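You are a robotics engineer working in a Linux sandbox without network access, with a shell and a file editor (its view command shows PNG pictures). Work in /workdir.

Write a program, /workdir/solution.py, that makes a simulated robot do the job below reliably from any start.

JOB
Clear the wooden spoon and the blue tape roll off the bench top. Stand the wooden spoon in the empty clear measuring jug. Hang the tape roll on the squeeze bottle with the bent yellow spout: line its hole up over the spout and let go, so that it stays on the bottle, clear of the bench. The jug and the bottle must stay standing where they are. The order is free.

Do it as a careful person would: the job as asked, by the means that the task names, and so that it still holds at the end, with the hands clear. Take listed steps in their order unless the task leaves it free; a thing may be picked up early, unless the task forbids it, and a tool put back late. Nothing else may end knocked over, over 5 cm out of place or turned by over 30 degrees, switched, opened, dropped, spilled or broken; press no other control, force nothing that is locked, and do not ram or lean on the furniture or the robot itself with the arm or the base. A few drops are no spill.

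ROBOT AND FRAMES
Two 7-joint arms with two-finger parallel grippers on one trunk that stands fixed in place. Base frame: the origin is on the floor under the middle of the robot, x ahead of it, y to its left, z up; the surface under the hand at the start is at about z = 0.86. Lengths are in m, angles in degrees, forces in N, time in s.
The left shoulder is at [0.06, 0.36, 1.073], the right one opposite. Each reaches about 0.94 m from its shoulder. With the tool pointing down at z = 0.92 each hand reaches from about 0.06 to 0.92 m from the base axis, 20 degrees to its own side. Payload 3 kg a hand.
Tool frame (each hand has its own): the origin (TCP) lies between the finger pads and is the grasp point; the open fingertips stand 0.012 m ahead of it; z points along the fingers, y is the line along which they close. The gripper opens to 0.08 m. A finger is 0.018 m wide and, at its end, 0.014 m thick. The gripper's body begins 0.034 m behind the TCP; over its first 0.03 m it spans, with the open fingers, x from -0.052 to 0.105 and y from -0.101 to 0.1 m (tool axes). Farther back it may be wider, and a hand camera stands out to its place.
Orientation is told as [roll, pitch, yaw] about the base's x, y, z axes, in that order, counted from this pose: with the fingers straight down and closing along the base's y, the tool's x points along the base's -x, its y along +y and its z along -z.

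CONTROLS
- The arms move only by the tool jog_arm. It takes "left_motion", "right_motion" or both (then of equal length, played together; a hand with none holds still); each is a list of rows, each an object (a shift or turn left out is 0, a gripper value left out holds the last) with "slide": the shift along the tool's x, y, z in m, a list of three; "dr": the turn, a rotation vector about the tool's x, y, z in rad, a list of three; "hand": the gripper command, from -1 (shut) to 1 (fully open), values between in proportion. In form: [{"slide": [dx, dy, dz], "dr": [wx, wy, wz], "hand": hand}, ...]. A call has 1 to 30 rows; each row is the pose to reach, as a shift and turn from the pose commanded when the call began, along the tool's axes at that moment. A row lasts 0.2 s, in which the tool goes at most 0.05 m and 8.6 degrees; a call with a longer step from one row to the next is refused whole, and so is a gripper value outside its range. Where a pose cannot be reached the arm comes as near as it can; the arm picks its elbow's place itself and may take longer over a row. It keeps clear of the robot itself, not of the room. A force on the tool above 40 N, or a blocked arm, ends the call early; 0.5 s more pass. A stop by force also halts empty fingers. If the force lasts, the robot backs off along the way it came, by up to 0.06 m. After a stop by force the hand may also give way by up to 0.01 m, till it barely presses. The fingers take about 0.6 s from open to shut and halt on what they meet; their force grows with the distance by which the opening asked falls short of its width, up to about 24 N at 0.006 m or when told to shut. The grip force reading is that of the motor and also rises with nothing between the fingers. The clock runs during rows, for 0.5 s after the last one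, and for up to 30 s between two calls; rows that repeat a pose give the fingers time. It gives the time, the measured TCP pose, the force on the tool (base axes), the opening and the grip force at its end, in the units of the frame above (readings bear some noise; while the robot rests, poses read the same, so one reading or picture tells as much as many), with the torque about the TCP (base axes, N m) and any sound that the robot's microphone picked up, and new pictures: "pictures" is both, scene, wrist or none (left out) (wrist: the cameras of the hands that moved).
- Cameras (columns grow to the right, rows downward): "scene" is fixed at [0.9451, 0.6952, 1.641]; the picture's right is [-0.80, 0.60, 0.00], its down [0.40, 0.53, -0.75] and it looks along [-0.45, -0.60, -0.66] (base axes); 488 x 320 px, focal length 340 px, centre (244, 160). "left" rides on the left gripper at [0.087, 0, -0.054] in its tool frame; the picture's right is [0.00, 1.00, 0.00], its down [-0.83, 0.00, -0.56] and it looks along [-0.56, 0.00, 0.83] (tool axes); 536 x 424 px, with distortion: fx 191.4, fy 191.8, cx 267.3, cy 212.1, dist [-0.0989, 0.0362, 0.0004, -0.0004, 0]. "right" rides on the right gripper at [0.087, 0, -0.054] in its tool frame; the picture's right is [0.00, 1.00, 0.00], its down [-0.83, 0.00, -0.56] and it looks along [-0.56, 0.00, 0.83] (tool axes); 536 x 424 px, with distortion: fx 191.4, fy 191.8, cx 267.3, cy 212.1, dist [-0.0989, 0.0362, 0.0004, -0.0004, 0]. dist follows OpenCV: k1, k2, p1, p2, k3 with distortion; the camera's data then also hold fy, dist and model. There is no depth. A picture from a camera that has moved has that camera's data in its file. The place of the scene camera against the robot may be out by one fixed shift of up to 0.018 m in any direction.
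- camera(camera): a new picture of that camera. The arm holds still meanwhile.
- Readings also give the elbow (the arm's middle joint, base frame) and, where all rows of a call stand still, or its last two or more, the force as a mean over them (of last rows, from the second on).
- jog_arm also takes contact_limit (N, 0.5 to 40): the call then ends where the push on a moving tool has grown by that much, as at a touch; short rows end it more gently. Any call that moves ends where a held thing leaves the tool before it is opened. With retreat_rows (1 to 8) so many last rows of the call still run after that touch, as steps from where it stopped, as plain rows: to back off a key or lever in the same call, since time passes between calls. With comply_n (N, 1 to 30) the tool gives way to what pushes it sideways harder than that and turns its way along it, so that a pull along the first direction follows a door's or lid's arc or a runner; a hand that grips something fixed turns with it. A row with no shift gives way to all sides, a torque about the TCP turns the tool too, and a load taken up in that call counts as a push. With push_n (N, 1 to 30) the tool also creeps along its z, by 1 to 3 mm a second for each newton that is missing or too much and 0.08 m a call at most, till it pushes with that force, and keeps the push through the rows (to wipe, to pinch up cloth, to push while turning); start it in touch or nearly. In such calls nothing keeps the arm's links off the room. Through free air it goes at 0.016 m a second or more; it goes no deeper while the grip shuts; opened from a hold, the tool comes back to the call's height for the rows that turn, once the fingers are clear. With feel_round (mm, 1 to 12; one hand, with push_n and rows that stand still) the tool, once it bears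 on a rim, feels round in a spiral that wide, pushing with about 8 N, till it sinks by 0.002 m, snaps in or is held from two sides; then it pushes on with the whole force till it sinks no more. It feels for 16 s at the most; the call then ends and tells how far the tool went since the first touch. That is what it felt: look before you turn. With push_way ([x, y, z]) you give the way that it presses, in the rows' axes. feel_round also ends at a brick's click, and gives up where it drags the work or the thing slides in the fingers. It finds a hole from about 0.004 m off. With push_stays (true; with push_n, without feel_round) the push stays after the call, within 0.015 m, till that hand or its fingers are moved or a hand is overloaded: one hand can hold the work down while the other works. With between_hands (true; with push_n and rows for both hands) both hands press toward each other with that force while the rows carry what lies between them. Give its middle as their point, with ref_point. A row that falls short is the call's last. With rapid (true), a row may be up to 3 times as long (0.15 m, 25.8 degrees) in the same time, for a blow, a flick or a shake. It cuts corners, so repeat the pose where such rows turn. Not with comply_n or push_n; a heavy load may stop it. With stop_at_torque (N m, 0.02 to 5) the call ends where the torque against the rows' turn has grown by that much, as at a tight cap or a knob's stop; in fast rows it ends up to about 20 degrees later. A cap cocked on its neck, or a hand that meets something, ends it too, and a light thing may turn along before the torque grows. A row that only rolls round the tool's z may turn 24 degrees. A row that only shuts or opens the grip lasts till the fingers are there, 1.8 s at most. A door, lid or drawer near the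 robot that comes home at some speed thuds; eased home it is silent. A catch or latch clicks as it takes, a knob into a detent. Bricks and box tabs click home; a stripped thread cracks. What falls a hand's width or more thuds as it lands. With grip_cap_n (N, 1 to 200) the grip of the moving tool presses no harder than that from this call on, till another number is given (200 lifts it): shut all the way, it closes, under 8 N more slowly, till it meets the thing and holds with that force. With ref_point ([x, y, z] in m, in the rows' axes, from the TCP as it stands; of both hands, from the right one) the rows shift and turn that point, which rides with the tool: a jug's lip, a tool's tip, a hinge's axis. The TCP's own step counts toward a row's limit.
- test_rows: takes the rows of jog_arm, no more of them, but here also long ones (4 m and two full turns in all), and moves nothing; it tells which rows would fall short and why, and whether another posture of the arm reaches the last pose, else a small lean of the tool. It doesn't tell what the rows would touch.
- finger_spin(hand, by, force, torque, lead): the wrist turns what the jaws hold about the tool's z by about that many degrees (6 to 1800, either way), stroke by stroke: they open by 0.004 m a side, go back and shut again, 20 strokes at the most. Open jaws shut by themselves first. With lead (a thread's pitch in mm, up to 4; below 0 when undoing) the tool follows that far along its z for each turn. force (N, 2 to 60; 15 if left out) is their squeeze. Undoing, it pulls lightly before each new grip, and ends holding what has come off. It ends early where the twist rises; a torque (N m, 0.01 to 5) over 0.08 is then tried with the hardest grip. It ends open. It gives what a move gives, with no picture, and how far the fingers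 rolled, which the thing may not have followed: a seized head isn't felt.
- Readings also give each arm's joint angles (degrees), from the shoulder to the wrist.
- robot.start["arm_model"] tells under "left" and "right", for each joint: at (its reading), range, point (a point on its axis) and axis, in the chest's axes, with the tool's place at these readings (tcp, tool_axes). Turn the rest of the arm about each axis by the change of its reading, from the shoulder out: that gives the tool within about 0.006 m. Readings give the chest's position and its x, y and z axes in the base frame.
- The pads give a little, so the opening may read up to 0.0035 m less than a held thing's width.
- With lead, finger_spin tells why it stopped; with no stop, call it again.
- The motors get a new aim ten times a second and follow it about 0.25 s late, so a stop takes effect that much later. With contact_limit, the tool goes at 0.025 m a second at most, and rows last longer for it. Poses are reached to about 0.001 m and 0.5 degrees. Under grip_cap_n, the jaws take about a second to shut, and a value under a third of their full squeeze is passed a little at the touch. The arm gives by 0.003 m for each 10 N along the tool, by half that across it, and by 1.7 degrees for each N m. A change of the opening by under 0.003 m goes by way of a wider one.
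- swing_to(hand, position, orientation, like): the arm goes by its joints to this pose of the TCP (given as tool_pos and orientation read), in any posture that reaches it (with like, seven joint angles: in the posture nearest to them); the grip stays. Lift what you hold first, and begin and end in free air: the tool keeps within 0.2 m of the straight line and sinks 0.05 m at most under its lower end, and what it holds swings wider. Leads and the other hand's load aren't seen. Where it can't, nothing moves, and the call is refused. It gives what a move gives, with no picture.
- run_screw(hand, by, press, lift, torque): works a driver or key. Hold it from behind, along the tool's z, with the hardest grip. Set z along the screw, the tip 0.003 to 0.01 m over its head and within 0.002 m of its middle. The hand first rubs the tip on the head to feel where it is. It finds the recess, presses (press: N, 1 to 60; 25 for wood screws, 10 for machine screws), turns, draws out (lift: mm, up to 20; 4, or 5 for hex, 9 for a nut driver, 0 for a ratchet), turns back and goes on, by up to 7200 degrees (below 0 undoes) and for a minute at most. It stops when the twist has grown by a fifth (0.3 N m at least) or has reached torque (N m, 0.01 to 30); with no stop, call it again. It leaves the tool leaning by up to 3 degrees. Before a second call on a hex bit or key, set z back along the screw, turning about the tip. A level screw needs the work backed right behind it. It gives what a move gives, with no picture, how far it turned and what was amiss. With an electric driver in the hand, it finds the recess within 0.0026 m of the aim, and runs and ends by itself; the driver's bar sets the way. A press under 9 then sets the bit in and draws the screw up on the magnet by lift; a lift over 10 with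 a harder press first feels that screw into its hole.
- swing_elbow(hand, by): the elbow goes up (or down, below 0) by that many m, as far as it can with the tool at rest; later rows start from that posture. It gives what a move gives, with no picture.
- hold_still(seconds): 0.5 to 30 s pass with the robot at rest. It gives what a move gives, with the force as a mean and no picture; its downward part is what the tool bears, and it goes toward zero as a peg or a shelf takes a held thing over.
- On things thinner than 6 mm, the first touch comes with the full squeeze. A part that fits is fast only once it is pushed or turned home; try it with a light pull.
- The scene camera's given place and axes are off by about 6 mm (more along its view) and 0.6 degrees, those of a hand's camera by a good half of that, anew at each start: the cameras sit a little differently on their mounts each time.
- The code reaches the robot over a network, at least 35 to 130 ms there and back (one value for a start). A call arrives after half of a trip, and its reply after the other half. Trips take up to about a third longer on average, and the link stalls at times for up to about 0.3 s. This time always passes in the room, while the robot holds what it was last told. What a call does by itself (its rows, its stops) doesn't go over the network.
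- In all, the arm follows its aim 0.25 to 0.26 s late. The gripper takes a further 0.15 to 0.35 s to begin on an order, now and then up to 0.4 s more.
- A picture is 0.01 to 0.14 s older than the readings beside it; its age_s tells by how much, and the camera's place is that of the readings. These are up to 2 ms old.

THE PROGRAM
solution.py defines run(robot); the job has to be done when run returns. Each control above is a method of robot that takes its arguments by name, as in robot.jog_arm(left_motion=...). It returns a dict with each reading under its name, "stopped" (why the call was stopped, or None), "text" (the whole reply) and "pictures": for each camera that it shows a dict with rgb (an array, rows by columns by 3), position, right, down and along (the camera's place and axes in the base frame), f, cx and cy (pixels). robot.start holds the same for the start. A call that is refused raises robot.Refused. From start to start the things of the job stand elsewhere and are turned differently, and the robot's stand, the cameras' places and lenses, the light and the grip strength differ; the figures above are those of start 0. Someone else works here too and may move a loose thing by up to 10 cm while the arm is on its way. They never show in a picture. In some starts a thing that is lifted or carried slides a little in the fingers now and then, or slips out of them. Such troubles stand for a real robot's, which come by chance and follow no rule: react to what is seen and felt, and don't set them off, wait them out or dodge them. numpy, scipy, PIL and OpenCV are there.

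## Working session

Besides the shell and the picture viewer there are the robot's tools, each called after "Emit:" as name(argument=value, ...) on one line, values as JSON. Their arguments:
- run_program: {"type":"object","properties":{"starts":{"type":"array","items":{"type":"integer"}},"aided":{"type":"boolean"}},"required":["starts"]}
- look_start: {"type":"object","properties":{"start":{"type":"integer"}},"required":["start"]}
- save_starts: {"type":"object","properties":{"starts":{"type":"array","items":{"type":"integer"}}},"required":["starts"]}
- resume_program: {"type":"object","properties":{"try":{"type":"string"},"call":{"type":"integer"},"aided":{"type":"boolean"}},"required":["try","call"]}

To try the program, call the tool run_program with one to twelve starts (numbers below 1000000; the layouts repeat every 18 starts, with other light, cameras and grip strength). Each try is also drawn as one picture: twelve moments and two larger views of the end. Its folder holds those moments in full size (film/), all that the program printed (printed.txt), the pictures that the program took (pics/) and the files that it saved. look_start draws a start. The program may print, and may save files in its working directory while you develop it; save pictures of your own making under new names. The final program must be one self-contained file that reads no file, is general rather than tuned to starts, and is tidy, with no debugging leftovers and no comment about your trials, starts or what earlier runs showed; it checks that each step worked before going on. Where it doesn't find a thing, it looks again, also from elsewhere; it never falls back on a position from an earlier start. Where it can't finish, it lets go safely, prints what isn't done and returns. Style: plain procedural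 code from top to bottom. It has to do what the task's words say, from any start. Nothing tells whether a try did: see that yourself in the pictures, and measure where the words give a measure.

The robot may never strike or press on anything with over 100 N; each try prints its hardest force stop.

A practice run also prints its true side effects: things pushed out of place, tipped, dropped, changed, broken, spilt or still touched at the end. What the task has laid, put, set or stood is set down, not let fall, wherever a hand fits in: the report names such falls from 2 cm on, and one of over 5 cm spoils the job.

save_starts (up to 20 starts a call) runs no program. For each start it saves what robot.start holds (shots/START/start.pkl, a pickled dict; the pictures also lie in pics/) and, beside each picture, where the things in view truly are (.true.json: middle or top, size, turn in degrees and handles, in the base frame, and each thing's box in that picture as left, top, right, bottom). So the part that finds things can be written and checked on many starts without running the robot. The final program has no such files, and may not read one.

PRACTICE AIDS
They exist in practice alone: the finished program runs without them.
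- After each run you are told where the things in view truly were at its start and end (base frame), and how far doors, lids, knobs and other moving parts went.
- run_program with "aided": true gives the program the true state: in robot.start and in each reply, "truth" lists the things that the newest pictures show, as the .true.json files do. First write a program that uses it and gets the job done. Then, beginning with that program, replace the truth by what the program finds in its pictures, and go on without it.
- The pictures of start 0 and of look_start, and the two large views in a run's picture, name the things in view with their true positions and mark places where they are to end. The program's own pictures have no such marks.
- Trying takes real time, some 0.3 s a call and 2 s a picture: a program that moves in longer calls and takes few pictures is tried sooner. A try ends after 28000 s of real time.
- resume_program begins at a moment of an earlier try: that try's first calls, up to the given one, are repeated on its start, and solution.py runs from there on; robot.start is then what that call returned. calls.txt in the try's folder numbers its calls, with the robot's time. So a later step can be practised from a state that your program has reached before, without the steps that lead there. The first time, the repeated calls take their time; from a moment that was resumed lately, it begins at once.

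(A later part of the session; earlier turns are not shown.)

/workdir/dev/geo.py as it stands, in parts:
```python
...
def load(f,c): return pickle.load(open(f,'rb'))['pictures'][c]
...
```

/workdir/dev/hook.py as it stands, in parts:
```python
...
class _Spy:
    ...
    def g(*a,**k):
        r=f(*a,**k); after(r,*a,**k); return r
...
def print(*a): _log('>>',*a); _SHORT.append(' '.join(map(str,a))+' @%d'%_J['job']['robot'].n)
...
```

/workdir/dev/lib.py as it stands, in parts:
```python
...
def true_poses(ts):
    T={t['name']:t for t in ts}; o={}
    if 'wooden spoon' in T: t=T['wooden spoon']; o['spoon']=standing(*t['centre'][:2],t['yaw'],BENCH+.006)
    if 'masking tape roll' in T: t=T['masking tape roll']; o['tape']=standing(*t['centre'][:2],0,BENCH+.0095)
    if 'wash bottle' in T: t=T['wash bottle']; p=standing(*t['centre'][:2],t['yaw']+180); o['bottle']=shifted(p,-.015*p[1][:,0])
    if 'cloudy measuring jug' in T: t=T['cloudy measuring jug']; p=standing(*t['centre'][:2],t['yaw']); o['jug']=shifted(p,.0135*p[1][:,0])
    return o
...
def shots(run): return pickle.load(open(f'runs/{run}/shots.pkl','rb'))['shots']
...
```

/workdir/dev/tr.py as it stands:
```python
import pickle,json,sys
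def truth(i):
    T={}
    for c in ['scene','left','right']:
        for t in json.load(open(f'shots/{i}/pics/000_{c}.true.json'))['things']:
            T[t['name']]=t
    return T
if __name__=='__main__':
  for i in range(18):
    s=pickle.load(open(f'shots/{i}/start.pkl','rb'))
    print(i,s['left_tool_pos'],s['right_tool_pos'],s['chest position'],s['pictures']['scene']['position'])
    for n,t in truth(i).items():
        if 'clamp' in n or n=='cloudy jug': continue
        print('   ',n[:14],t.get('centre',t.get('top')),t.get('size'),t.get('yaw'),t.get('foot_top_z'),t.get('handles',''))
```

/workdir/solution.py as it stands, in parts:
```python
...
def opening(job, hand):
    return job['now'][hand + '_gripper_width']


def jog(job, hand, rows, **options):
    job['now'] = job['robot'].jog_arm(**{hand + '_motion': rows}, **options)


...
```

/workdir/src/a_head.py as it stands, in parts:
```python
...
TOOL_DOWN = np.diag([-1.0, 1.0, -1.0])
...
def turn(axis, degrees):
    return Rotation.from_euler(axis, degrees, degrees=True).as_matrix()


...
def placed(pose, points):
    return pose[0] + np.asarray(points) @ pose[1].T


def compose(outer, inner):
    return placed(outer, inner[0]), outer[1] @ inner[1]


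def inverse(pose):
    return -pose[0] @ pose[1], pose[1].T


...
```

```bash
cd /workdir; ls runs | tail -3; echo == 3042; grep -v "locate" runs/045_start3042/log.txt | cut -c1-130 | tail -26; tail -22 runs/045_start3042/all.txt | head -14 | cut -c1-150; echo == 3041; grep -v "locate" runs/045_start3041/log.txt | cut -c1-130 | head -20; sed -n 18,30p runs/045_start3041/all.txt | cut -c1-140
```

```text
045_start3045
045_start3046
045_start3047
== 3042
  swing 28 1.4s [ 2. -0. -2.  0.  0. -0.  0.] [0.3 0.1 0.1]
  held spoon s0.96 [-53.   -1.3  17. ] turn [-0.   0.1 -0.1] w 0.0107 
  held spoon s0.95 [-53.   -1.2  17.3] turn [ 0. -0.  0.] w 0.0107 
  held spoon s0.96 [-52.9  -1.3  17.5] turn [-0.  0. -0.] w 0.0107 
plan tape cost 4.3 ('left', 'style', 6, 'path', 1, [-4.0, 6.0, -6.0, 135.0, -3.0, 19.0, 7.0]) t 111.1
  refit 52 tape s0.96 [-0.9 -0.3] 0.0 
  refit 54 tape s0.91 [-0.2 -0.5] 0.0 
  held tape s0.87 [  0.7 -49.    8.9] turn [-0.1  0.3  0. ] w 0.0228 
place 0 [ 30.   8.  -8.  99.   1.  73. -79.]
  held tape s0.98 [  1.4 -50.1   8.7] turn [-0.3  0.   0.1] w 0.0228 
  refit 62 bottle s0.55 [-0.5 -1.2] 1.6 
place 0 [ 19.   8.   4.  99.  -0.  73. -76.]
  swing 64 1.4s [-1.  1.  1. -1. -0.  0. -0.] [ 0.1 -0.4 -0.3]
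  held tape s0.98 [  1.8 -50.4   9. ] turn [-0.  0.  0.] w 0.0228 
  refit 65 bottle s0.58 [-0.8 -0.4] 1.9 
  held tape s0.95 [  2.1 -50.1   9.3] turn [ 0.2 -0.  -0.1] w 0.0228 
  refit 68 bottle s0.50 [-0.9  1.4] 1.5 
  held tape s0.91 [  2.4 -50.    9.6] turn [ 0.2  0.  -0.1] w 0.0228 
  held tape s0.96 [  2.  -49.9   9.2] turn [ 0.  0. -0.] w 0.0228 
  held tape s0.97 [  1.8 -50.2   8.6] turn [-0.1 -0.3  0.1] w 0.0228 
plan tape cost inf None t 213.1
>> Impasse: no hand can get at the tape
plan tape cost inf None t 213.1
>> Impasse: no hand can get at the tape
>> Done: the spoon is at the jug.
>> Not done: the tape is not seen at the bottle.
58 t137.2 l 9 [0.6248, 0.4637, 0.9673] [-0.1, -20.2, 15.2] F[-0.7, 0.3, -0.2] w0.0228 g43.5 0
60 t141.7 l 16 [0.7138, 0.2514, 1.1038] [6.8, -5.6, -49.0] F[-0.7, 0.2, -0.6] w0.0228 g43.2 0
61 t145.5 l 16 [0.6515, 0.0662, 1.1553] [0.3, -0.2, -99.9] F[-0.1, 0.1, -0.6] w0.0228 g43.0 0
63 t147.8 l 6 [0.6217, 0.1265, 1.1329] [-0.6, -0.1, -98.8] F[-0.2, 0.3, -2.1] w0.0228 g42.4 0
66 t154.6 l 21 [0.6177, 0.1181, 1.1157] [-0.2, 14.4, -98.5] F[0.3, 0.2, -0.8] w0.0228 g42.6 0
67 t159.3 l 21 [0.6167, 0.1064, 1.0965] [-0.7, 29.7, -98.6] F[0.7, -0.4, -1.4] w0.0228 g42.8 0
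69 t164.3 l 18 [0.6179, 0.1228, 1.0579] [-0.2, 41.5, -98.3] F[-0.4, 0.3, -0.6] w0.0228 g43.4 0
71 t169.6 l 21 [0.6227, 0.1502, 1.0555] [0.0, 30.1, -98.8] F[-0.1, 0.1, -1.0] w0.0228 g43.2 0
72 t174.3 l 21 [0.6235, 0.153, 1.0506] [-0.1, 15.7, -98.9] F[0.8, 0.3, -0.9] w0.0228 g43.0 0
74 t178.9 l 18 [0.6225, 0.1508, 1.0407] [0.2, 3.6, -98.6] F[-0.6, 0.6, -0.2] w0.0228 g42.9 0
76 t180.7 l 4 [0.6211, 0.1504, 1.0407] [-0.2, 3.8, -98.7] F[-0.2, 0.4, -0.6] w0.0228 g42.9 0
77 t182.1 l 2 [0.6212, 0.1504, 1.041] [-0.2, 3.8, -98.7] F[0.4, 0.6, -0.2] w0.032 g0.0 0
78 t184.4 l 9 [0.623, 0.1467, 1.1] [-0.2, 3.8, -98.2] F[-0.4, 0.2, 0.1] w0.032 g0.1 0
79 t188.8 l 18 [0.3498, 0.6198, 1.2698] [0.1, -0.4, -0.2] F[0.3, -0.3, 0.3] w0.032 g0.0 0
== 3041
plan spoon cost 0.9 ('right', 'style', 0, 'path', 0, [15.0, 30.0, 14.0, 93.0, -0.0, 63.0, -125.0]) t 31.4
  refit 17 spoon s0.75 [0.4 2.2] -0.4 
  refit 19 spoon s0.65 [-0.5  0. ] 0.0 
  held spoon s0.92 [-54.7  -0.3  17.5] turn [-0.   0.5 -0. ] w 0.0115 
place 17 [ 30.   2.  -1. 104. -37. 111. -48.]
  held spoon s0.94 [-53.6   3.6   1.8] turn [-0.1 -7.1 -0.9] w 0.0114 
  refit 25 jug s0.38 [2.  0.5] 0.0 
place 17 [ 31.   5.  -2. 104. -42. 114. -47.]
  held spoon s0.92 [-53.4   3.7   0.3] turn [ 0.  -0.2  0. ] w 0.0114 
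  held spoon s0.89 [-53.6   3.7  -0.5] turn [-0.  -0.4 -0. ] w 0.0114 
  held spoon s0.90 [-53.3   3.7  -1.2] turn [-0.  -0.3 -0.1] w 0.0114 
plan tape cost 4.5 ('left', 'style', 6, 'path', 1, [-16.0, 13.0, 6.0, 126.0, -8.0, 22.0, 12.0]) t 112.2
  refit 50 tape s0.95 [0.8 0.8] 0.0 
  refit 52 tape s0.90 [-0.1 -0.1] 0.0 
  held tape s0.87 [  1.  -48.6   8.3] turn [-0.5  1.   0.2] w 0.0229 
place 0 [  22.    0.   -5.  109.    1.   72. -104.]
  held tape s0.99 [  1.5 -49.6   8.2] turn [ 0.1 -0.6 -0. ] w 0.0229 
  refit 59 bottle s0.59 [-1.4  0.3] 2.0 
place 0 [  12.    0.    5.  109.    0.   71. -102.]
  swing 61 1.2s [-12.   0.  13.  -0.  -1.   0.   0.] [ 0.  -0.2  0. ]
26 t67.7 r 12 [0.5196, -0.2702, 1.1819] [-1.6, 58.4, 73.4] F[0.3, 0.3, 0.3] w0.0114 g25.9 0
28 t72.1 r 16 [0.5185, -0.2718, 1.1187] [-1.3, 58.8, 73.1] F[-0.2, 0.0, -0.5] w0.0114 g26.5 0
30 t76.0 r 14 [0.5167, -0.2723, 1.0666] [-2.2, 59.0, 72.7] F[-0.4, 0.6, -1.0] w0.0114 g26.1 0
32 t78.9 r 9 [0.5186, -0.2717, 1.0368] [-2.1, 59.1, 72.8] F[-0.2, -0.7, 1.1] w0.0114 g25.8 0
33 t80.3 r 2 [0.5188, -0.2718, 1.036] [-1.7, 59.3, 73.1] F[0.0, 0.6, -0.2] w0.0404 g0.1 0
34 t82.8 r 9 [0.5317, -0.2226, 1.0675] [-1.7, 59.3, 73.1] F[0.5, -0.7, 0.8] w0.0404 g0.0 0
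35 t83.8 l 2 [0.3483, 0.6202, 1.2708] [-0.2, 0.1, 0.0] F[-0.4, -1.0, 0.0] w0.08 g0.1 0
36 t88.7 r 21 [0.3489, -0.6195, 1.2706] [0.1, 0.1, -0.2] F[0.1, 0.5, -1.4] w0.0404 g0.0 0
37 t90.3 r 2 [0.3493, -0.619, 1.2698] [0.1, 0.2, -0.1] F[-0.5, -0.4, 0.5] w0.0798 g0.1 0
38 t94.8 l 19 [0.6517, 0.0991, 1.2038] [0.1, 15.0, 0.3] F[-0.4, 0.7, -0.1] w0.08 g0.1 0
40 t98.0 l 12 [0.6516, 0.4392, 1.2056] [0.1, 14.8, -0.1] F[-0.2, 0.6, -0.9] w0.08 g0.1 0
42 t101.3 l 12 [0.3471, 0.6233, 1.2694] [-0.3, 0.2, 0.0] F[0.2, -0.1, -0.7] w0.08 g0.1 0
43 t105.8 r 19 [0.6508, -0.1002, 1.2058] [-0.2, 15.1, -0.1] F[0.3, -0.8, 0.1] w0.0798 g0.0 0
```

View /workdir/runs/045_start3042/film.png

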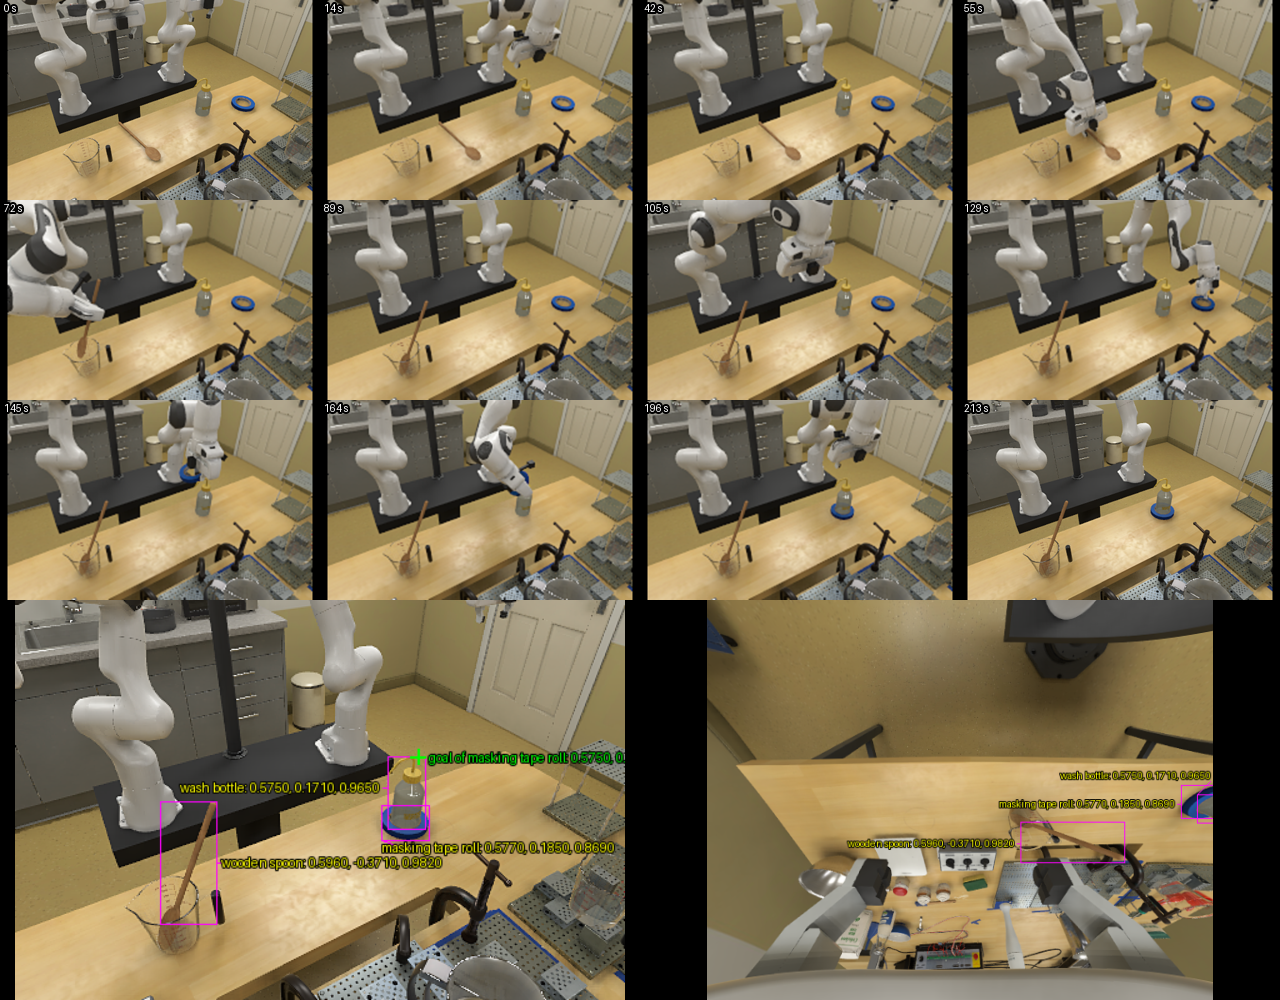

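```bash
cd /workdir; ls runs/045_start3042; sed -n 74,84p runs/045_start3042/calls.txt | cut -c1-160; cat > dev/t49.py <<'EOF'
from lib import *
import re
B={i:true_poses(list(truth0(i).values())).get('bottle') for i in range(18)}
for r in sorted(sum([glob.glob(f'runs/{k}_*') for k in sys.argv[1:]],[])):
    S=pickle.load(open(r+'/shots.pkl','rb'))['shots']; st=int(r.split('start')[1]); b=B[st%18]
    H=[d for d in S if d['held'] and d['held']['name']=='tape']
    if not H or b is None: continue
    d=H[-1]; h=d['held']['hand']; L=[l for l in open(r+'/all.txt') if int(l.split()[0])>d['n']]
    m=re.findall(r'\[([^\]]*)\]',L[0]); T=np.array(eval(m[0])),turn('xyz',eval(m[1]))@TOOL_DOWN
    p=compose(inverse(b),compose(T,d['held']['pose'])); n=p[1][:,2]*np.sign(p[1][2,2]); g=placed(inverse(b),T[0]); e=compose(inverse(b),d['things']['bottle'])
    print(r[5:],'c',(1000*p[0]).round(1),'tilt %.1f roll %.1f'%tuple(np.degrees(np.arctan2(n[:2],n[2]))),'tcp',(1000*g).round(),'toolz',(b[1].T@T[1][:,2]).round(2),'berr',(1000*e[0][:2]).round(1))
EOF
OMP_NUM_THREADS=1 python3 dev/t49.py 042 043 045 | sed 's/  */ /g' | cut -c1-135
```

```text
all.txt
calls.txt
film
film.png
log.txt
pics
printed.txt
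shots.pkl
solution.py
74 178.9 s jog_arm
75 179.0 s camera
76 180.7 s jog_arm
77 182.1 s jog_arm
78 184.4 s jog_arm
79 188.8 s jog_arm
80 190.5 s jog_arm
81 191.5 s jog_arm
82 195.9 s jog_arm
83 196.0 s camera
84 199.1 s jog_arm
042_start3000 c [ 25.2 2.5 171.8] tilt 23.7 roll 0.8 tcp [ 27. 50. 180.] toolz [-0.29 -0.01 -0.96] berr [0.2 1.1]
042_start3001 c [ 24.6 -0.8 171.6] tilt 24.0 roll -0.1 tcp [ 28. -49. 181.] toolz [-0.05 0.01 -1. ] berr [ 0.6 -0.9]
042_start3002 c [ 25.2 -0.5 171.5] tilt 24.1 roll -0.2 tcp [ 26. -49. 180.] toolz [-0.14 0.01 -0.99] berr [0.4 0.5]
042_start3003 c [ 23.2 -0.8 171.6] tilt 24.0 roll -0.5 tcp [ 28. 48. 179.] toolz [-0.28 -0. -0.96] berr [-1.5 -0.4]
042_start3004 c [ 24.5 -2.8 172.2] tilt 24.0 roll -0.1 tcp [ 28. -50. 180.] toolz [-0.29 0. -0.96] berr [-0.4 -1.5]
042_start3005 c [ 26. 0.1 171.9] tilt 24.2 roll 1.1 tcp [ 27. 48. 179.] toolz [-0.06 0. -1. ] berr [ 1.2 -0.3]
042_start3006 c [ 25.8 -0.8 171.5] tilt 23.9 roll 1.0 tcp [ 26. 49. 179.] toolz [-0.06 0. -1. ] berr [ 1.5 -1. ]
042_start3007 c [ 24.1 -0.1 171.4] tilt 23.8 roll -0.3 tcp [ 42. 46. 173.] toolz [-0.09 -0.11 -0.99] berr [ 0. -0.2]
042_start3008 c [ 25.3 1.6 173.3] tilt 24.0 roll -0.7 tcp [ 28. 49. 181.] toolz [-0.07 0.01 -1. ] berr [-0.1 0.8]
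042_start3009 c [ 24.2 -1. 171.3] tilt 23.4 roll -0.4 tcp [ 26. -50. 180.] toolz [-0.05 0.01 -1. ] berr [-0.2 -1.3]
042_start3010 c [ 23.1 -2.7 171.8] tilt 23.9 roll 0.2 tcp [ 25. 47. 180.] toolz [-0.06 0. -1. ] berr [-1.1 -3.1]
042_start3011 c [ 25.8 1.6 172. ] tilt 24.2 roll -0.3 tcp [ 28. 49. 180.] toolz [-0.09 -0. -1. ] berr [0.5 1.8]
043_start3012 c [ 25.5 0.7 172.2] tilt 24.1 roll -0.3 tcp [ 28. 49. 182.] toolz [-0.23 -0.01 -0.97] berr [1. 1.1]
043_start3013 c [ 25. 0.9 170.6] tilt 23.9 roll 0.2 tcp [ 26. 49. 178.] toolz [ 0.15 -0.01 -0.99] berr [-0.6 0.8]
043_start3014 c [ 24.7 -0. 172.1] tilt 23.8 roll -0.1 tcp [ 28. -49. 180.] toolz [-0.05 0.01 -1. ] berr [ 0.3 -0.5]
043_start3015 c [ 26.8 0.2 171.8] tilt 24.1 roll 0.0 tcp [ 30. 48. 180.] toolz [-0.08 -0. -1. ] berr [ 1.7 -0.2]
043_start3016 c [ 27.3 0.2 171.4] tilt 23.5 roll -0.5 tcp [ 32. 48. 180.] toolz [-0.17 0.01 -0.99] berr [1.4 0.9]
043_start3017 c [ 25.4 -1.6 172.1] tilt 23.7 roll 0.7 tcp [ 27. -49. 181.] toolz [-0.07 0. -1. ] berr [ 0.3 -1.9]
043_start3025 c [ 25.8 0.5 172.6] tilt 24.1 roll -0.1 tcp [ 42. 47. 174.] toolz [-0.19 -0.09 -0.98] berr [0.7 0.9]
043_start3029 c [ 23.2 1.4 170.8] tilt 23.9 roll -0.5 tcp [ 27. 49. 179.] toolz [-0.07 -0.01 -1. ] berr [-1.6 2.1]
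043_start3031 c [ 27.1 -0.1 171.8] tilt 24.1 roll -1.1 tcp [ 28. 48. 179.] toolz [ 0.3 -0.02 -0.95] berr [ 2. -0.1]
043_start3032 c [ 24.9 -0.6 171.4] tilt 23.9 roll 0.4 tcp [ 47. 46. 178.] toolz [-0.4 -0.02 -0.92] berr [-0.5 -0.7]
043_start3033 c [ 23.3 1. 171.8] tilt 23.9 roll -0.2 tcp [ 26. 49. 180.] toolz [ 0.14 -0.01 -0.99] berr [-1.2 1.5]
043_start3034 c [ 23.2 -0.2 171.9] tilt 23.9 roll -0.5 tcp [ 25. 49. 179.] toolz [ 0.15 -0.01 -0.99] berr [-1.6 0.9]
045_start3036 c [ 23.9 1.1 171.4] tilt 23.9 roll -0.0 tcp [ 26. -48. 178.] toolz [-0.27 0.01 -0.96] berr [0.5 1.3]
045_start3037 c [ 26.1 -0.5 171.8] tilt 24.0 roll 0.2 tcp [ 30. -49. 183.] toolz [-0.26 0.01 -0.97] berr [ 1.4 -0.6]
045_start3038 c [ 26.2 2.3 172.1] tilt 23.6 roll -0.4 tcp [ 28. -46. 179.] toolz [-0.07 0. -1. ] berr [0.9 1. ]
045_start3039 c [ 26.9 -1.8 171.6] tilt 23.9 roll -0.4 tcp [ 30. 47. 180.] toolz [-0.28 -0.01 -0.96] berr [ 2. -1.1]
045_start3040 c [ 23.3 1.8 172.6] tilt 23.5 roll 0.2 tcp [ 27. -48. 180.] toolz [-0.27 -0. -0.96] berr [-1.2 1.2]
045_start3041 c [ 25.7 0.4 172.1] tilt 23.9 roll 1.5 tcp [ 26. 50. 180.] toolz [-0.06 -0.02 -1. ] berr [ 0.9 -1.6]
045_start3042 c [ 25.9 -1. 171.8] tilt 24.2 roll 0.8 tcp [ 27. 49. 181.] toolz [-0.07 -0. -1. ] berr [ 0.4 -0.4]
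045_start3043 c [ 24. -0.5 171.8] tilt 23.7 roll -0.5 tcp [ 27. 47. 181.] toolz [ 0.12 0.02 -0.99] berr [-0. -0.2]
045_start3044 c [ 23.3 0. 171.6] tilt 23.8 roll -0.4 tcp [ 27. 48. 179.] toolz [-0.06 0.01 -1. ] berr [-2. 0.8]
045_start3045 c [ 24.6 0.2 171.7] tilt 23.3 roll 0.1 tcp [ 29. -48. 182.] toolz [-0.22 0.01 -0.97] berr [-0.2 0.3]
045_start3046 c [ 27.6 2. 173.4] tilt 24.0 roll 0.6 tcp [ 32. -46. 181.] toolz [-0.13 -0. -0.99] berr [2.5 0.5]
045_start3047 c [ 24.2 1.8 171.6] tilt 23.7 roll -0.8 tcp [ 42. 47. 173.] toolz [-0.14 -0.1 -0.99] berr [-0.5 2.2]
```

```bash
cd /workdir; cat > dev/x_rel.py <<'EOF'


def run(robot):
    job={'robot':robot,'now':robot.start,'held':None}; h='left'
    def rep(tag):
        r=job['now']; T={t['name']:t for t in r.get('truth') or []}; t=T.get('masking tape roll')
        print(tag,r['t'],opening(job,h),r[h+'_wrist_force'],t and (t['centre'],t.get('size')),[l for l in r['text'].splitlines() if 'thud' in l or 'heard' in l or 'sound' in l])
    jog(job,h,[{'hand':-1}],pictures='both'); rep('hold')
    jog(job,h,[{'hand':.032/.04-1}]*2,pictures='both'); rep('open')
    jog(job,h,[{}]*2,pictures='both'); rep('wait')
    for k in range(3):
        jog(job,h,[{'slide':[0,0,-.01]},{'slide':[0,0,-.02]}],pictures='both'); rep('back')
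EOF
cat src/[a-z]_*.py dev/x_rel.py > solution.py
```

```text
(no output)
```

Emit:
resume_program(try="045_start3042", call=76, aided=true)

```text
start 3042: the program ran to its end; ended at 187 s after 6 calls; force stops 0; side effects: none; picture: runs/046_start3042/film.png
truly, at the start (base frame, m): wooden spoon middle [0.586, -0.191, 0.868], turned 11.0 degrees; cloudy jug top [0.621, -0.419, 0.864], turned -107.0 degrees; masking tape roll middle [0.638, 0.416, 0.869], turned -83.0 degrees; wash bottle middle [0.575, 0.171, 0.965], turned 80.0 degrees
truly, at the end (base frame, m): wooden spoon middle [0.596, -0.371, 0.982], turned -64.0 degrees; cloudy jug top [0.621, -0.419, 0.864], turned -107.0 degrees; masking tape roll middle [0.577, 0.169, 1.004], turned 172.0 degrees; wash bottle middle [0.575, 0.171, 0.965], turned 80.0 degrees; upright clamp handle middle [0.907, 0.069, 1.062], slid to 0.0 (shut 0.0, open -0.043); upright clamp screw middle [0.918, 0.068, 0.986], turned to 7.3 degrees (shut 0.0, open 3700.0); upright clamp middle [0.879, 0.068, 0.872], turned -89.0 degrees; upright clamp pad middle [0.918, 0.068, 0.882], slid to 0.0001 (shut -0.058, open 0.042); middle clamp middle [0.856, -0.047, 0.816], turned 52.0 degrees
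truly, parts that move: upright clamp handle slides from 0 (shut) to -43 (open) mm: 0 at the start, 0 to 0 on the way, 0 at the end; upright clamp screw turns from 0 (shut) to 3700 (open) degrees: 7.3 at the start, 7.3 to 7.3 on the way, 7.3 at the end; upright clamp pad slides from -58 (shut) to 42 (open) mm: 0.1 at the start, 0.1 to 0.1 on the way, 0.1 at the end; dispenser trigger turns from 0 (shut) to 8 (open) degrees: -0 at the start, -0 to -0 on the way, -0 at the end; upper belt switch turns from -50 (shut) to 50 (open) degrees: 0 at the start, 0 to 0 on the way, 0 at the end; lower belt switch turns from -50 (shut) to 50 (open) degrees: 0 at the start, 0 to 0 on the way, 0 at the end; belt speed switch turns from -45 (shut) to 45 (open) degrees: -45 at the start, -45 to -45 on the way, -45 at the end; blender button slides from 0 (shut) to 3 (open) mm: -0 at the start, -0 to -0 on the way, -0 at the end
hold 181.5 0.0229 [0.2, -0.8, -1.3] ([0.574, 0.159, 1.032], [0.12, 0.117, 0.019]) []
open 182.9 0.032 [-0.2, -0.2, -0.1] ([0.577, 0.169, 1.004], [0.12, 0.117, 0.019]) []
wait 183.9 0.032 [-0.6, -0.1, -0.2] ([0.577, 0.169, 1.004], [0.12, 0.117, 0.019]) []
back 184.8 0.032 [0.6, 0.9, -0.3] ([0.577, 0.169, 1.004], [0.12, 0.117, 0.019]) []
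back 185.8 0.032 [0.0, -1.2, -0.6] ([0.577, 0.169, 1.004], [0.12, 0.117, 0.019]) []
back 186.8 0.032 [-0.4, -0.3, 1.2] ([0.577, 0.169, 1.004], [0.12, 0.117, 0.019]) []
```

```bash
cd /workdir; cat > dev/x_rel2.py <<'EOF'


def run(robot):
    r=robot.camera(camera='scene'); print(r.get('t'),[t['centre'] for t in r['truth'] if 'tape' in t['name']]); print(robot.start['text'][-400:])
    robot.camera(camera='left')
EOF
cat src/[a-z]_*.py dev/x_rel2.py > solution.py; python3 -c "
import importlib
for m in ('mujoco','pybullet','numba','cffi','trimesh'):
    print(m,importlib.util.find_spec(m) is not None)" 2>&1 | tail -5; which gcc g++ cc clang
```

```text
Traceback (most recent call last):
  File "<string>", line 4, in <module>
    print(m,importlib.util.find_spec(m) is not None)
            ^^^^^^^^^^^^^^
AttributeError: module 'importlib' has no attribute 'util'which: no gcc in (/usr/local/sbin:/usr/local/bin:/usr/sbin:/usr/bin:/sbin:/bin)
which: no g++ in (/usr/local/sbin:/usr/local/bin:/usr/sbin:/usr/bin:/sbin:/bin)
which: no cc in (/usr/local/sbin:/usr/local/bin:/usr/sbin:/usr/bin:/sbin:/bin)
which: no clang in (/usr/local/sbin:/usr/local/bin:/usr/sbin:/usr/bin:/sbin:/bin)
```

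Emit:
resume_program(try="045_start3042", call=77, aided=true)

```text
start 3042: the program ran to its end; ended at 182 s after 2 calls; force stops 0; side effects: tape roll was dropped, not set down; picture: runs/047_start3042/film.png
truly, at the start (base frame, m): wooden spoon middle [0.586, -0.191, 0.868], turned 11.0 degrees; cloudy jug top [0.621, -0.419, 0.864], turned -107.0 degrees; masking tape roll middle [0.638, 0.416, 0.869], turned -83.0 degrees; wash bottle middle [0.575, 0.171, 0.965], turned 80.0 degrees
truly, at the end (base frame, m): wooden spoon middle [0.596, -0.371, 0.982], turned -64.0 degrees; cloudy jug top [0.621, -0.419, 0.864], turned -107.0 degrees; masking tape roll middle [0.577, 0.185, 0.869], turned 170.0 degrees; wash bottle middle [0.575, 0.171, 0.965], turned 79.0 degrees; upright clamp handle middle [0.907, 0.069, 1.062], slid to 0.0 (shut 0.0, open -0.043); upright clamp screw middle [0.918, 0.068, 0.986], turned to 7.3 degrees (shut 0.0, open 3700.0); upright clamp middle [0.879, 0.068, 0.872], turned -89.0 degrees; upright clamp pad middle [0.918, 0.068, 0.882], slid to 0.0001 (shut -0.058, open 0.042); middle clamp middle [0.856, -0.047, 0.816], turned 52.0 degrees; transparent beaker middle [1.019, 0.307, 0.946], turned 157.0 degrees
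truly, parts that move: upright clamp handle slides from 0 (shut) to -43 (open) mm: 0 at the start, 0 to 0 on the way, 0 at the end; upright clamp screw turns from 0 (shut) to 3700 (open) degrees: 7.3 at the start, 7.3 to 7.3 on the way, 7.3 at the end; upright clamp pad slides from -58 (shut) to 42 (open) mm: 0.1 at the start, 0.1 to 0.1 on the way, 0.1 at the end
None [[0.577, 0.185, 0.869]]
 0.4]
right_mean force: [0.12, 0.03, 0.11]
right_torque: [0.01, 0.01, -0.02]
right_gripper_width: 0.0799
right_grasp_force: 0.1
right_joint angles: [-32.0, -29.1, -7.0, 117.8, -3.5, 91.1, -38.3]
right_elbow: [-0.0143, -0.3274, 1.3882]
left joints allow a turn about the tool's z of: [130.0, -190.0]
chest position: [0.0, -0.0001, 1.073]
chest axes: [[1.0, 0.0, 0.0], [0.0, 1.0, 0.0], [0.0, 0.0, 1.0]]
```

```bash
cd /workdir; ls runs | sed 's/_start/ /' | awk '{a[$1]=a[$1]" "$2} END{for(k in a) print k":"a[k]}' | sort | head -14 | cut -c1-100; ls dev | tr '\n' ' '; for r in runs/00[2-9]_* runs/010_*; do echo "== $r $(wc -l < $r/solution.py) $(wc -l < $r/calls.txt)"; head -c 300 $r/printed.txt | head -3; done 2>/dev/null | cut -c1-150 | head -50; python3 -c "
import importlib.util
print([m for m in ('mujoco','pybullet','numba','cffi','trimesh') if importlib.util.find_spec(m)])"
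```

```text
003: 0
004: 0
005: 4
006: 0 12 17 4
007: 0
008: 0
009: 0
010: 0 3
011: 19 20 22 23 25 26 28 31 33 34
012: 5
013: 3
014: 0 3 4
015: 1 2 5 6 7 8
016: 1 13 16 7 8 9
a.png base.py col.py ed.py exp1.py exp2.py exp3.py exp4.py geo.py hook.py lib.py m_left0.png m_left1.png m_right0.png m_right1.png m_scene0.png m_scene1.png mk.sh mont.py plan.py plan2.py plan3.py plan4.py t1.py t10.py t11.py t12.py t13.py t14.py t15.py t16.py t17.py t18.py t19.py t2.py t20.py t21.py t22.py t23.py t24.py t25.py t26.py t27.py t28.py t29.py t3.py t30.py t31.py t32.py t33.py t34.py t35.py t36.py t37.py t38.py t39.py t4.py t40.py t41.py t42.py t43.py t44.py t45.py t46.py t47.py t48.py t49.py t5.py t6.py t7.py t8.py t9.py tr.py x_rel.py x_rel2.py == runs/003_start0 44 23
[{'name': 'wooden spoon', 'centre': [0.586, -0.191, 0.868], 'size': [0.299, 0.048, 0.016], 'yaw': 11.0, 'tilt': 0, 'foot_top_z': [0.86, 0.876], 'handl
empty [0.5, 0.2, 0.3]
left t 5.7 err [ 0.0016  0.0018 -0.0004] 0.1 None [1.3, 11.7, -2.3, 118.3, 0.7, 50.1, -1.4] [-0.6, 0.0, 0.5] 0.0502
left t 7.3 err [-0.0006 -0.0009  0.0005] 0.0 None [1.3, 21.1, -1.9, 121.5, 1.2, 37.5, -1.4] [0.7, 0.4, -0.5] 0.0502
== runs/005_start4 36 9
left t 1.4 err [-0.0043  0.0011  0.0003] 0.1 None [5.8, -15.4, 11.7, 101.1, 3.0, 93.8, 17.4] [0.4, -0.1, 0.4] 0.0225
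right t 4.4 err [ 0.0013 -0.0002 -0.0008] 0.2 None [18.0, -11.1, 1.6, 89.6, 0.3, 101.2, -70.3] [0.0, -0.1, -0.4] 0.0798
right t 6.5 err [ 0.0005 -0.0009  0.0003] 0.3 None [24.8, -12.8== runs/006_start0 66 24
left t 2.2 err [0.0014 0.0011 0.0003] 0.3 None [1.7, 5.7, -2.4, 133.5, 1.2, 21.0, -1.9] [0.0, -0.4, 1.0] 0.0496
left t 4.1 err [-0.0007 -0.0007  0.0004] 0.2 None [0.6, 18.2, -0.8, 135.0, 3.7, 6.7, -3.8] [-0.5, -0.2, -0.2] 0.0496
left t 8.4 err [-0.001   0.0003 -0.0011] 0.3 None [2.1, -9.2, -2.7, 115== runs/006_start12 66 24
left t 2.4 err [ 0.0026 -0.0017 -0.0018] 0.4 None [0.8, 14.7, 0.8, 121.1, -1.6, 24.5, 2.6] [-0.1, -0.1, -0.9] 0.05
left t 4.0 err [-0.0003  0.0001  0.0158] 1.5 None [2.9, 23.5, -1.7, 123.3, -3.9, 12.2, 5.2] [-2.7, -1.6, 23.4] 0.0498
left t 7.6 err [ 0.0015 -0.0003 -0.0019] 0.3 None [0.8, 1.7, 0.8, 1== runs/006_start17 66 24
left t 2.7 err [-0.0007  0.     -0.0007] 0.1 None [-0.5, 12.1, -0.1, 124.8, 0.5, 23.0, -1.1] [-0.1, -0.3, 0.1] 0.05
left t 4.3 err [ 0.0018 -0.0002  0.0257] 0.2 stopped in row 5 (left hand): the arm was blocked (forearm on something outside); the commanded pose is n
left t 2.2 err [-0.0252 -0.0202  0.059 ] 3.7 stopped in row 8 (left hand): the force on the tool passed its limit at 45 N (the readings are from after
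left t 3.3 err [-0.0193 -0.0== runs/007_start0 52 24
(20, 6, 180) ring [  5.   0. 180.] tilt 20 bottle moved [0. 0. 0.] tilt 0
(8, 0, 184) ring [  1.  -0. 183.] tilt 8 bottle moved [10. -0.  0.] tilt 0
open ring [  8.  -0. 109.] tilt 18 bottle moved [11. -0.  0.] tilt 0
== runs/008_start0 52 24
(28, 22, 176) ring [ 21.   0. 176.] tilt 28 bottle moved [0. 0. 0.] tilt 0
(24, 19, 171, 5) ring [ 19.   6. 170.] tilt 24 bottle moved [0. 0. 0.] tilt 0
open ring [ 15.   3. 144.] tilt 44 bottle moved [1. 1. 0.] tilt 0
== runs/009_start0 52 24
(28, 26, 176) ring [ 25.  -0. 176.] tilt 28 bottle moved [0. 0. 0.] tilt 0
(24, 31, 167, -4) ring [ 31.  -3. 166.] tilt 24 bottle moved [2. 0. 0.] tilt 1
open ring [ 17.  -1. 144.] tilt 46 bottle moved [0. 0. 0.] tilt 0
== runs/010_start0 66 27
above spoon [-35. 228.   8.] inhand [-70.   0. 259.] tilt 0 z [0.86, 0.876] jug [0. 0. 0.] w 0.0402 [-0.7, -0.7, 0.7] None [11.3, -13.2, 7.1, 124.8, 1
above spoon [-35. 228.   8.] inhand [-72.  -1. 105.] tilt 0 z [0.86, 0.876] jug [0. 0. 0.] w 0.0402 [-0.1, -1.0, 0.9] None [11.2, -3.4,== runs/010_sta
above spoon [ 19. 413.   8.] inhand [-70.  -1. 256.] tilt 0 z [0.86, 0.876] jug None w 0.0401 [-0.1, 0.1, -0.1] None [23.8, 13.5, 14.1, 93.5, -3.4, 73
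above spoon [ 19. 413.   8.] inhand [-71.  -0. 109.] tilt 0 z [0.86, 0.876] jug None w 0.0401 [0.0, -0.3, 0.2] None [24.3, 20.1, 13.2, 106.4
['mujoco']
```

```bash
cd /workdir; grep -v "^\[{" runs/003_start0/printed.txt | cut -c1-140 | grep -iv "err" | head; awk '/ l /{print}' runs/04[235]_*/all.txt | python3 -c "
import sys,re,numpy as np
H=[];E=[]
for l in sys.stdin:
    f=eval(re.search(r'F(\[[^\]]*\])',l).group(1)); w=float(re.search(r' w([0-9.]+)',l).group(1)); g=float(re.search(r' g([-0-9.]+)',l).group(1))
    if .021<w<.025: H.append(f+[g])
    elif w>.07: E.append(f)
print(len(H),np.median(H,0),np.mean(H,0),np.percentile(np.array(H)[:,3],[0,10,50,90,100]),np.mean(E,0))"; python3 -c "import mujoco; print(mujoco.__version__)"
cat > dev/drop.py <<'EOF'
"""Own model of the release: ring of wedges, bottle of convex pieces, two pads."""
import numpy as np, mujoco
from scipy.spatial.transform import Rotation as R
turn=lambda a,d:R.from_euler(a,d,degrees=True).as_matrix()
SPOUT=np.array([[0,.166,.003],[0,.193,.003],[.004,.203,.003],[.014,.2075,.003],[.029,.206,.003],[.040,.200,.003],[.050,.189,.0026],[.065,.171,.0013]])
def quat(M): x=R.from_matrix(M).as_quat(); return '%f %f %f %f'%(x[3],*x[:3])
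V=lambda P:' '.join('%.5f'%x for x in np.ravel(P))
def ring(r,z,n=24): a=np.arange(n)*2*np.pi/n; return np.c_[r*np.cos(a),r*np.sin(a),np.full(n,z)]
def build(c,M,side,lean,spin,mu,mass,bmass,cap,N=16,solref=.01,depth=.008,force=22):
    A=''
    for k in range(N):
        P=[[r*np.cos(a),r*np.sin(a),z] for r in(.0385,.0597) for a in(2*np.pi*(k-.5)/N,2*np.pi*(k+.5)/N) for z in(-.0095,.0095)]
        A+=f'<mesh name="w{k}" vertex="{V(P)}"/>'
    body=np.vstack([ring(r,z) for r,z in[(.034,0),(.0365,.005),(.0365,.103),(.0345,.116),(.029,.129),(.021,.142)]])
    A+=f'<mesh name="b" vertex="{V(body)}"/><mesh name="c" vertex="{V(np.vstack([ring(r,z) for r,z in cap]))}"/>'
    S=''.join(f'<geom type="capsule" fromto="{a[0]} 0 {a[1]} {b[0]} 0 {b[1]}" size="{b[2]}" mass=".0005"/>' for a,b in zip(SPOUT,SPOUT[1:]))
    Mg=M@turn('z',spin); T=Mg@turn('y',-lean)@np.diag([-1,1,-1.]); p=c+Mg@[0,side*.0485,depth]
    F=''.join(f'''<body><joint name="f{s}" type="slide" axis="0 {s} 0" damping="60" armature=".05"/>
      <geom class="f" type="box" size=".009 .007 .0085" pos="0 {s*.007} .0035" mass=".03"/><geom class="f" type="box" size=".009 .008 .015" pos="0 {s*.018} -.022" mass=".01"/></body>''' for s in(1,-1))
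    G=''.join(f'<geom type="mesh" mesh="w{k}" mass="{mass/N}"/>' for k in range(N))
    return mujoco.MjModel.from_xml_string(f'''<mujoco><option timestep=".002" cone="elliptic" impratio="10" integrator="implicitfast"><flag multiccd="enable"/></option>
    <default><geom friction="{mu} .005 .0001" solref="{solref} 1"/><default class="f"><geom friction="1.2 .005 .0001" priority="1" condim="4" solref=".006 1" contype="2" conaffinity="1"/></default></default><asset>{A}</asset><worldbody><geom type="plane" size="1 1 1" friction=".6"/>
    <body name="ring" pos="{V(c)}" quat="{quat(Mg)}"><freejoint/>{G}</body>
    <body name="bottle"><freejoint/><geom type="mesh" mesh="b" mass="{bmass}"/><geom type="mesh" mesh="c" mass=".008"/>{S}</body>
    <body name="hand" pos="{V(p)}" quat="{quat(T)}">{F}</body></worldbody>
    <equality><joint joint1="f1" joint2="f-1" solref=".005 1"/></equality><actuator><position joint="f1" kp="14000" forcerange="{-2*force} {2*force}"/></actuator></mujoco>''')
CAP=[(.0212,.143),(.0212,.163),(.006,.166)]
def release(x=25,z=172,tilt=24,y=0,roll=0,side=1,lean=20,spin=0,mu=.5,mass=.08,bmass=.1,cap=CAP,opening=.032,speed=.13,trace=False,**k):
    m=build(np.array([x,y,z])/1000,turn('x',roll)@turn('y',tilt),side,lean,spin,mu,mass,bmass,cap,**k); d=mujoco.MjData(m)
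    d.qpos[14:16]=.0112; d.ctrl[0]=.007; mujoco.mj_step(m,d,60); out=[]; back=-1
    for i in range(600):
        d.ctrl[0]=min(.007+speed/2*i*.002,opening/2); mujoco.mj_step(m,d)
        n=d.xmat[1].reshape(3,3)[:,2]; s=np.r_[1000*(d.qpos[:3]-d.qpos[7:10]),np.degrees(np.arctan2(n[:2],n[2])),np.degrees(np.arccos(min(d.xmat[2][8],1)))]
        out.append(s)
    return np.array(out) if trace else np.r_[s[:5],np.max(np.array(out)[:,5])]
if __name__=='__main__':
    import time; np.set_printoptions(precision=0,suppress=True,linewidth=150); t=time.time()
    print(release(trace=True)[30:260:12]); print(time.time()-t)
    print('007',release(1,183,8),'008',release(19,170,24,y=6),'009',release(31,166,24,y=-3))
EOF
OMP_NUM_THREADS=1 python3 dev/drop.py
```

```text
taken
{'stopped': None, 'text': 'right hand would fall short: row 2 (row 2: the arm is stretched; short by 0.218 m and 0.0 degrees; no clear postu
406 [ 0.    0.   -0.9  33.75] [-3.25123153e-02 -2.14285714e-02 -8.40147783e-01  3.30928571e+01] [19.8  23.25 33.75 42.45 45.4 ] [ 0.00430464 -0.00215232  0.03046358]
3.10.0
[[ 26.   1. 171.  23.  -0.   0.]
 [ 26.   1. 168.  23.  -2.   0.]
 [ 27.   1. 160.  22.  -4.   0.]
 [ 25.   1. 153.  32.   0.   0.]
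 [ 21.   0. 146.  45.   3.   1.]
 [ 18.  -0. 144.  48.   1.   1.]
 [ 15.  -1. 145.  46.  -1.   0.]
 [ 13.  -0. 145.  45.  -1.   1.]
 [ 14.   0. 145.  45.  -1.   1.]
 [ 16.   0. 145.  46.  -1.   0.]
 [ 18.  -1. 144.  47.  -1.   1.]
 [ 19.  -2. 144.  47.  -2.   1.]
 [ 19.  -2. 144.  47.  -2.   1.]
 [ 17.  -1. 144.  47.  -2.   1.]
 [ 15.  -0. 145.  46.  -1.   0.]
 [ 15.  -0. 145.  46.  -1.   0.]
 [ 16.  -1. 144.  46.  -1.   0.]
 [ 17.  -1. 144.  47.  -2.   0.]
 [ 17.  -1. 144.  47.  -2.   0.]
 [ 16.  -0. 145.  46.  -1.   0.]]
0.061301231384277344
007 [-1. -0. 10. -0. -0.  5.] 008 [ 16.   3. 144.  46.  11.   0.] 009 [ 16.  -4. 144.  46. -15.   1.]
```

```bash
cd /workdir; cat > dev/drop2.py <<'EOF'
import sys; sys.path.insert(0,'dev')
from drop import *
import multiprocessing as mp
CAPS=[CAP,[(.0212,.143),(.0212,.164)],[(.0212,.143),(.0212,.160),(.018,.164),(.005,.166)],[(.0212,.143),(.0212,.158),(.012,.165),(.004,.168)]]
def trial(a):
    k,seed=a; r=np.random.default_rng(seed); k=dict(k); s=k.pop('noise',1.5)
    for n,d,sd in(('x',25,1.3),('y',0,1.4),('z',172,.7),('tilt',24,.5),('roll',0,.7)): k[n]=k.get(n,d)+s*sd*r.normal()
    P=dict(mu=r.uniform(.25,1),mass=r.uniform(.07,.1),bmass=np.exp(r.uniform(np.log(.04),np.log(.3))),cap=CAPS[r.integers(len(CAPS))],N=r.choice([12,16,24]),solref=r.choice([.005,.01,.02]),
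           speed=np.exp(r.uniform(np.log(.04),np.log(.15))),lean=r.choice([8,20,20,32]),force=r.uniform(15,24))
    P.update(k); o=release(**P); return o,P
def rate(k,n=240,pool=None,show=False):
    O=pool.map(trial,[(k,s) for s in range(n)],10); A=np.array([o for o,_ in O]); bad=(A[:,2]<135)|(A[:,5]>12)
    if show:
        for (o,P),b in zip(O,bad):
            if b: print(o.round(),{a:(CAPS.index(v) if a=='cap' else round(float(v),3)) for a,v in P.items()})
    return 'off cap %.1f%% down %.1f%% tipped %.1f%%  |roll|90 %.0f'%(100*np.mean(A[:,2]<135),100*np.mean(A[:,2]<50),100*np.mean(A[:,5]>12),np.percentile(abs(A[:,4]),90))
if __name__=='__main__':
    pool=mp.Pool(2); show='-v' in sys.argv
    for k in [a for a in sys.argv[1:] if a!='-v']: print(k,rate(eval('dict(%s)'%k),pool=pool,show=show),flush=True)
EOF
time OMP_NUM_THREADS=1 python3 dev/drop2.py x=25 x=22 x=28 x=28,tilt=16 x=28,tilt=12 x=25,tilt=32 x=27,tilt=20 x=25,z=168 x=25,z=176 x=25,y=4 x=25,y=-4 x=25,spin=40 x=25,spin=-40 x=25,spin=20 x=25,spin=-20 x=25,opening=.04
```

```text
x=25 off cap 3.8% down 1.7% tipped 0.0%  |roll|90 23
x=22 off cap 8.8% down 2.9% tipped 0.0%  |roll|90 25
x=28 off cap 4.2% down 0.4% tipped 0.0%  |roll|90 23
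x=28,tilt=16 off cap 1.7% down 1.7% tipped 0.0%  |roll|90 15
x=28,tilt=12 off cap 2.5% down 1.7% tipped 0.0%  |roll|90 17
x=25,tilt=32 off cap 9.6% down 3.3% tipped 0.0%  |roll|90 30
x=27,tilt=20 off cap 2.9% down 2.1% tipped 0.0%  |roll|90 17
x=25,z=168 off cap 2.9% down 1.2% tipped 0.0%  |roll|90 22
x=25,z=176 off cap 5.4% down 2.5% tipped 0.0%  |roll|90 27
x=25,y=4 off cap 2.9% down 1.2% tipped 0.0%  |roll|90 31
x=25,y=-4 off cap 5.4% down 2.9% tipped 0.4%  |roll|90 21
x=25,spin=40 off cap 35.4% down 13.3% tipped 0.8%  |roll|90 39
x=25,spin=-40 off cap 2.1% down 1.2% tipped 0.0%  |roll|90 14
x=25,spin=20 off cap 9.6% down 4.2% tipped 0.0%  |roll|90 40
x=25,spin=-20 off cap 2.1% down 0.8% tipped 0.0%  |roll|90 13
x=25,opening=.04 off cap 4.2% down 2.1% tipped 0.0%  |roll|90 23
real	1m37.121s
user	3m4.942s
sys	0m1.245s
```

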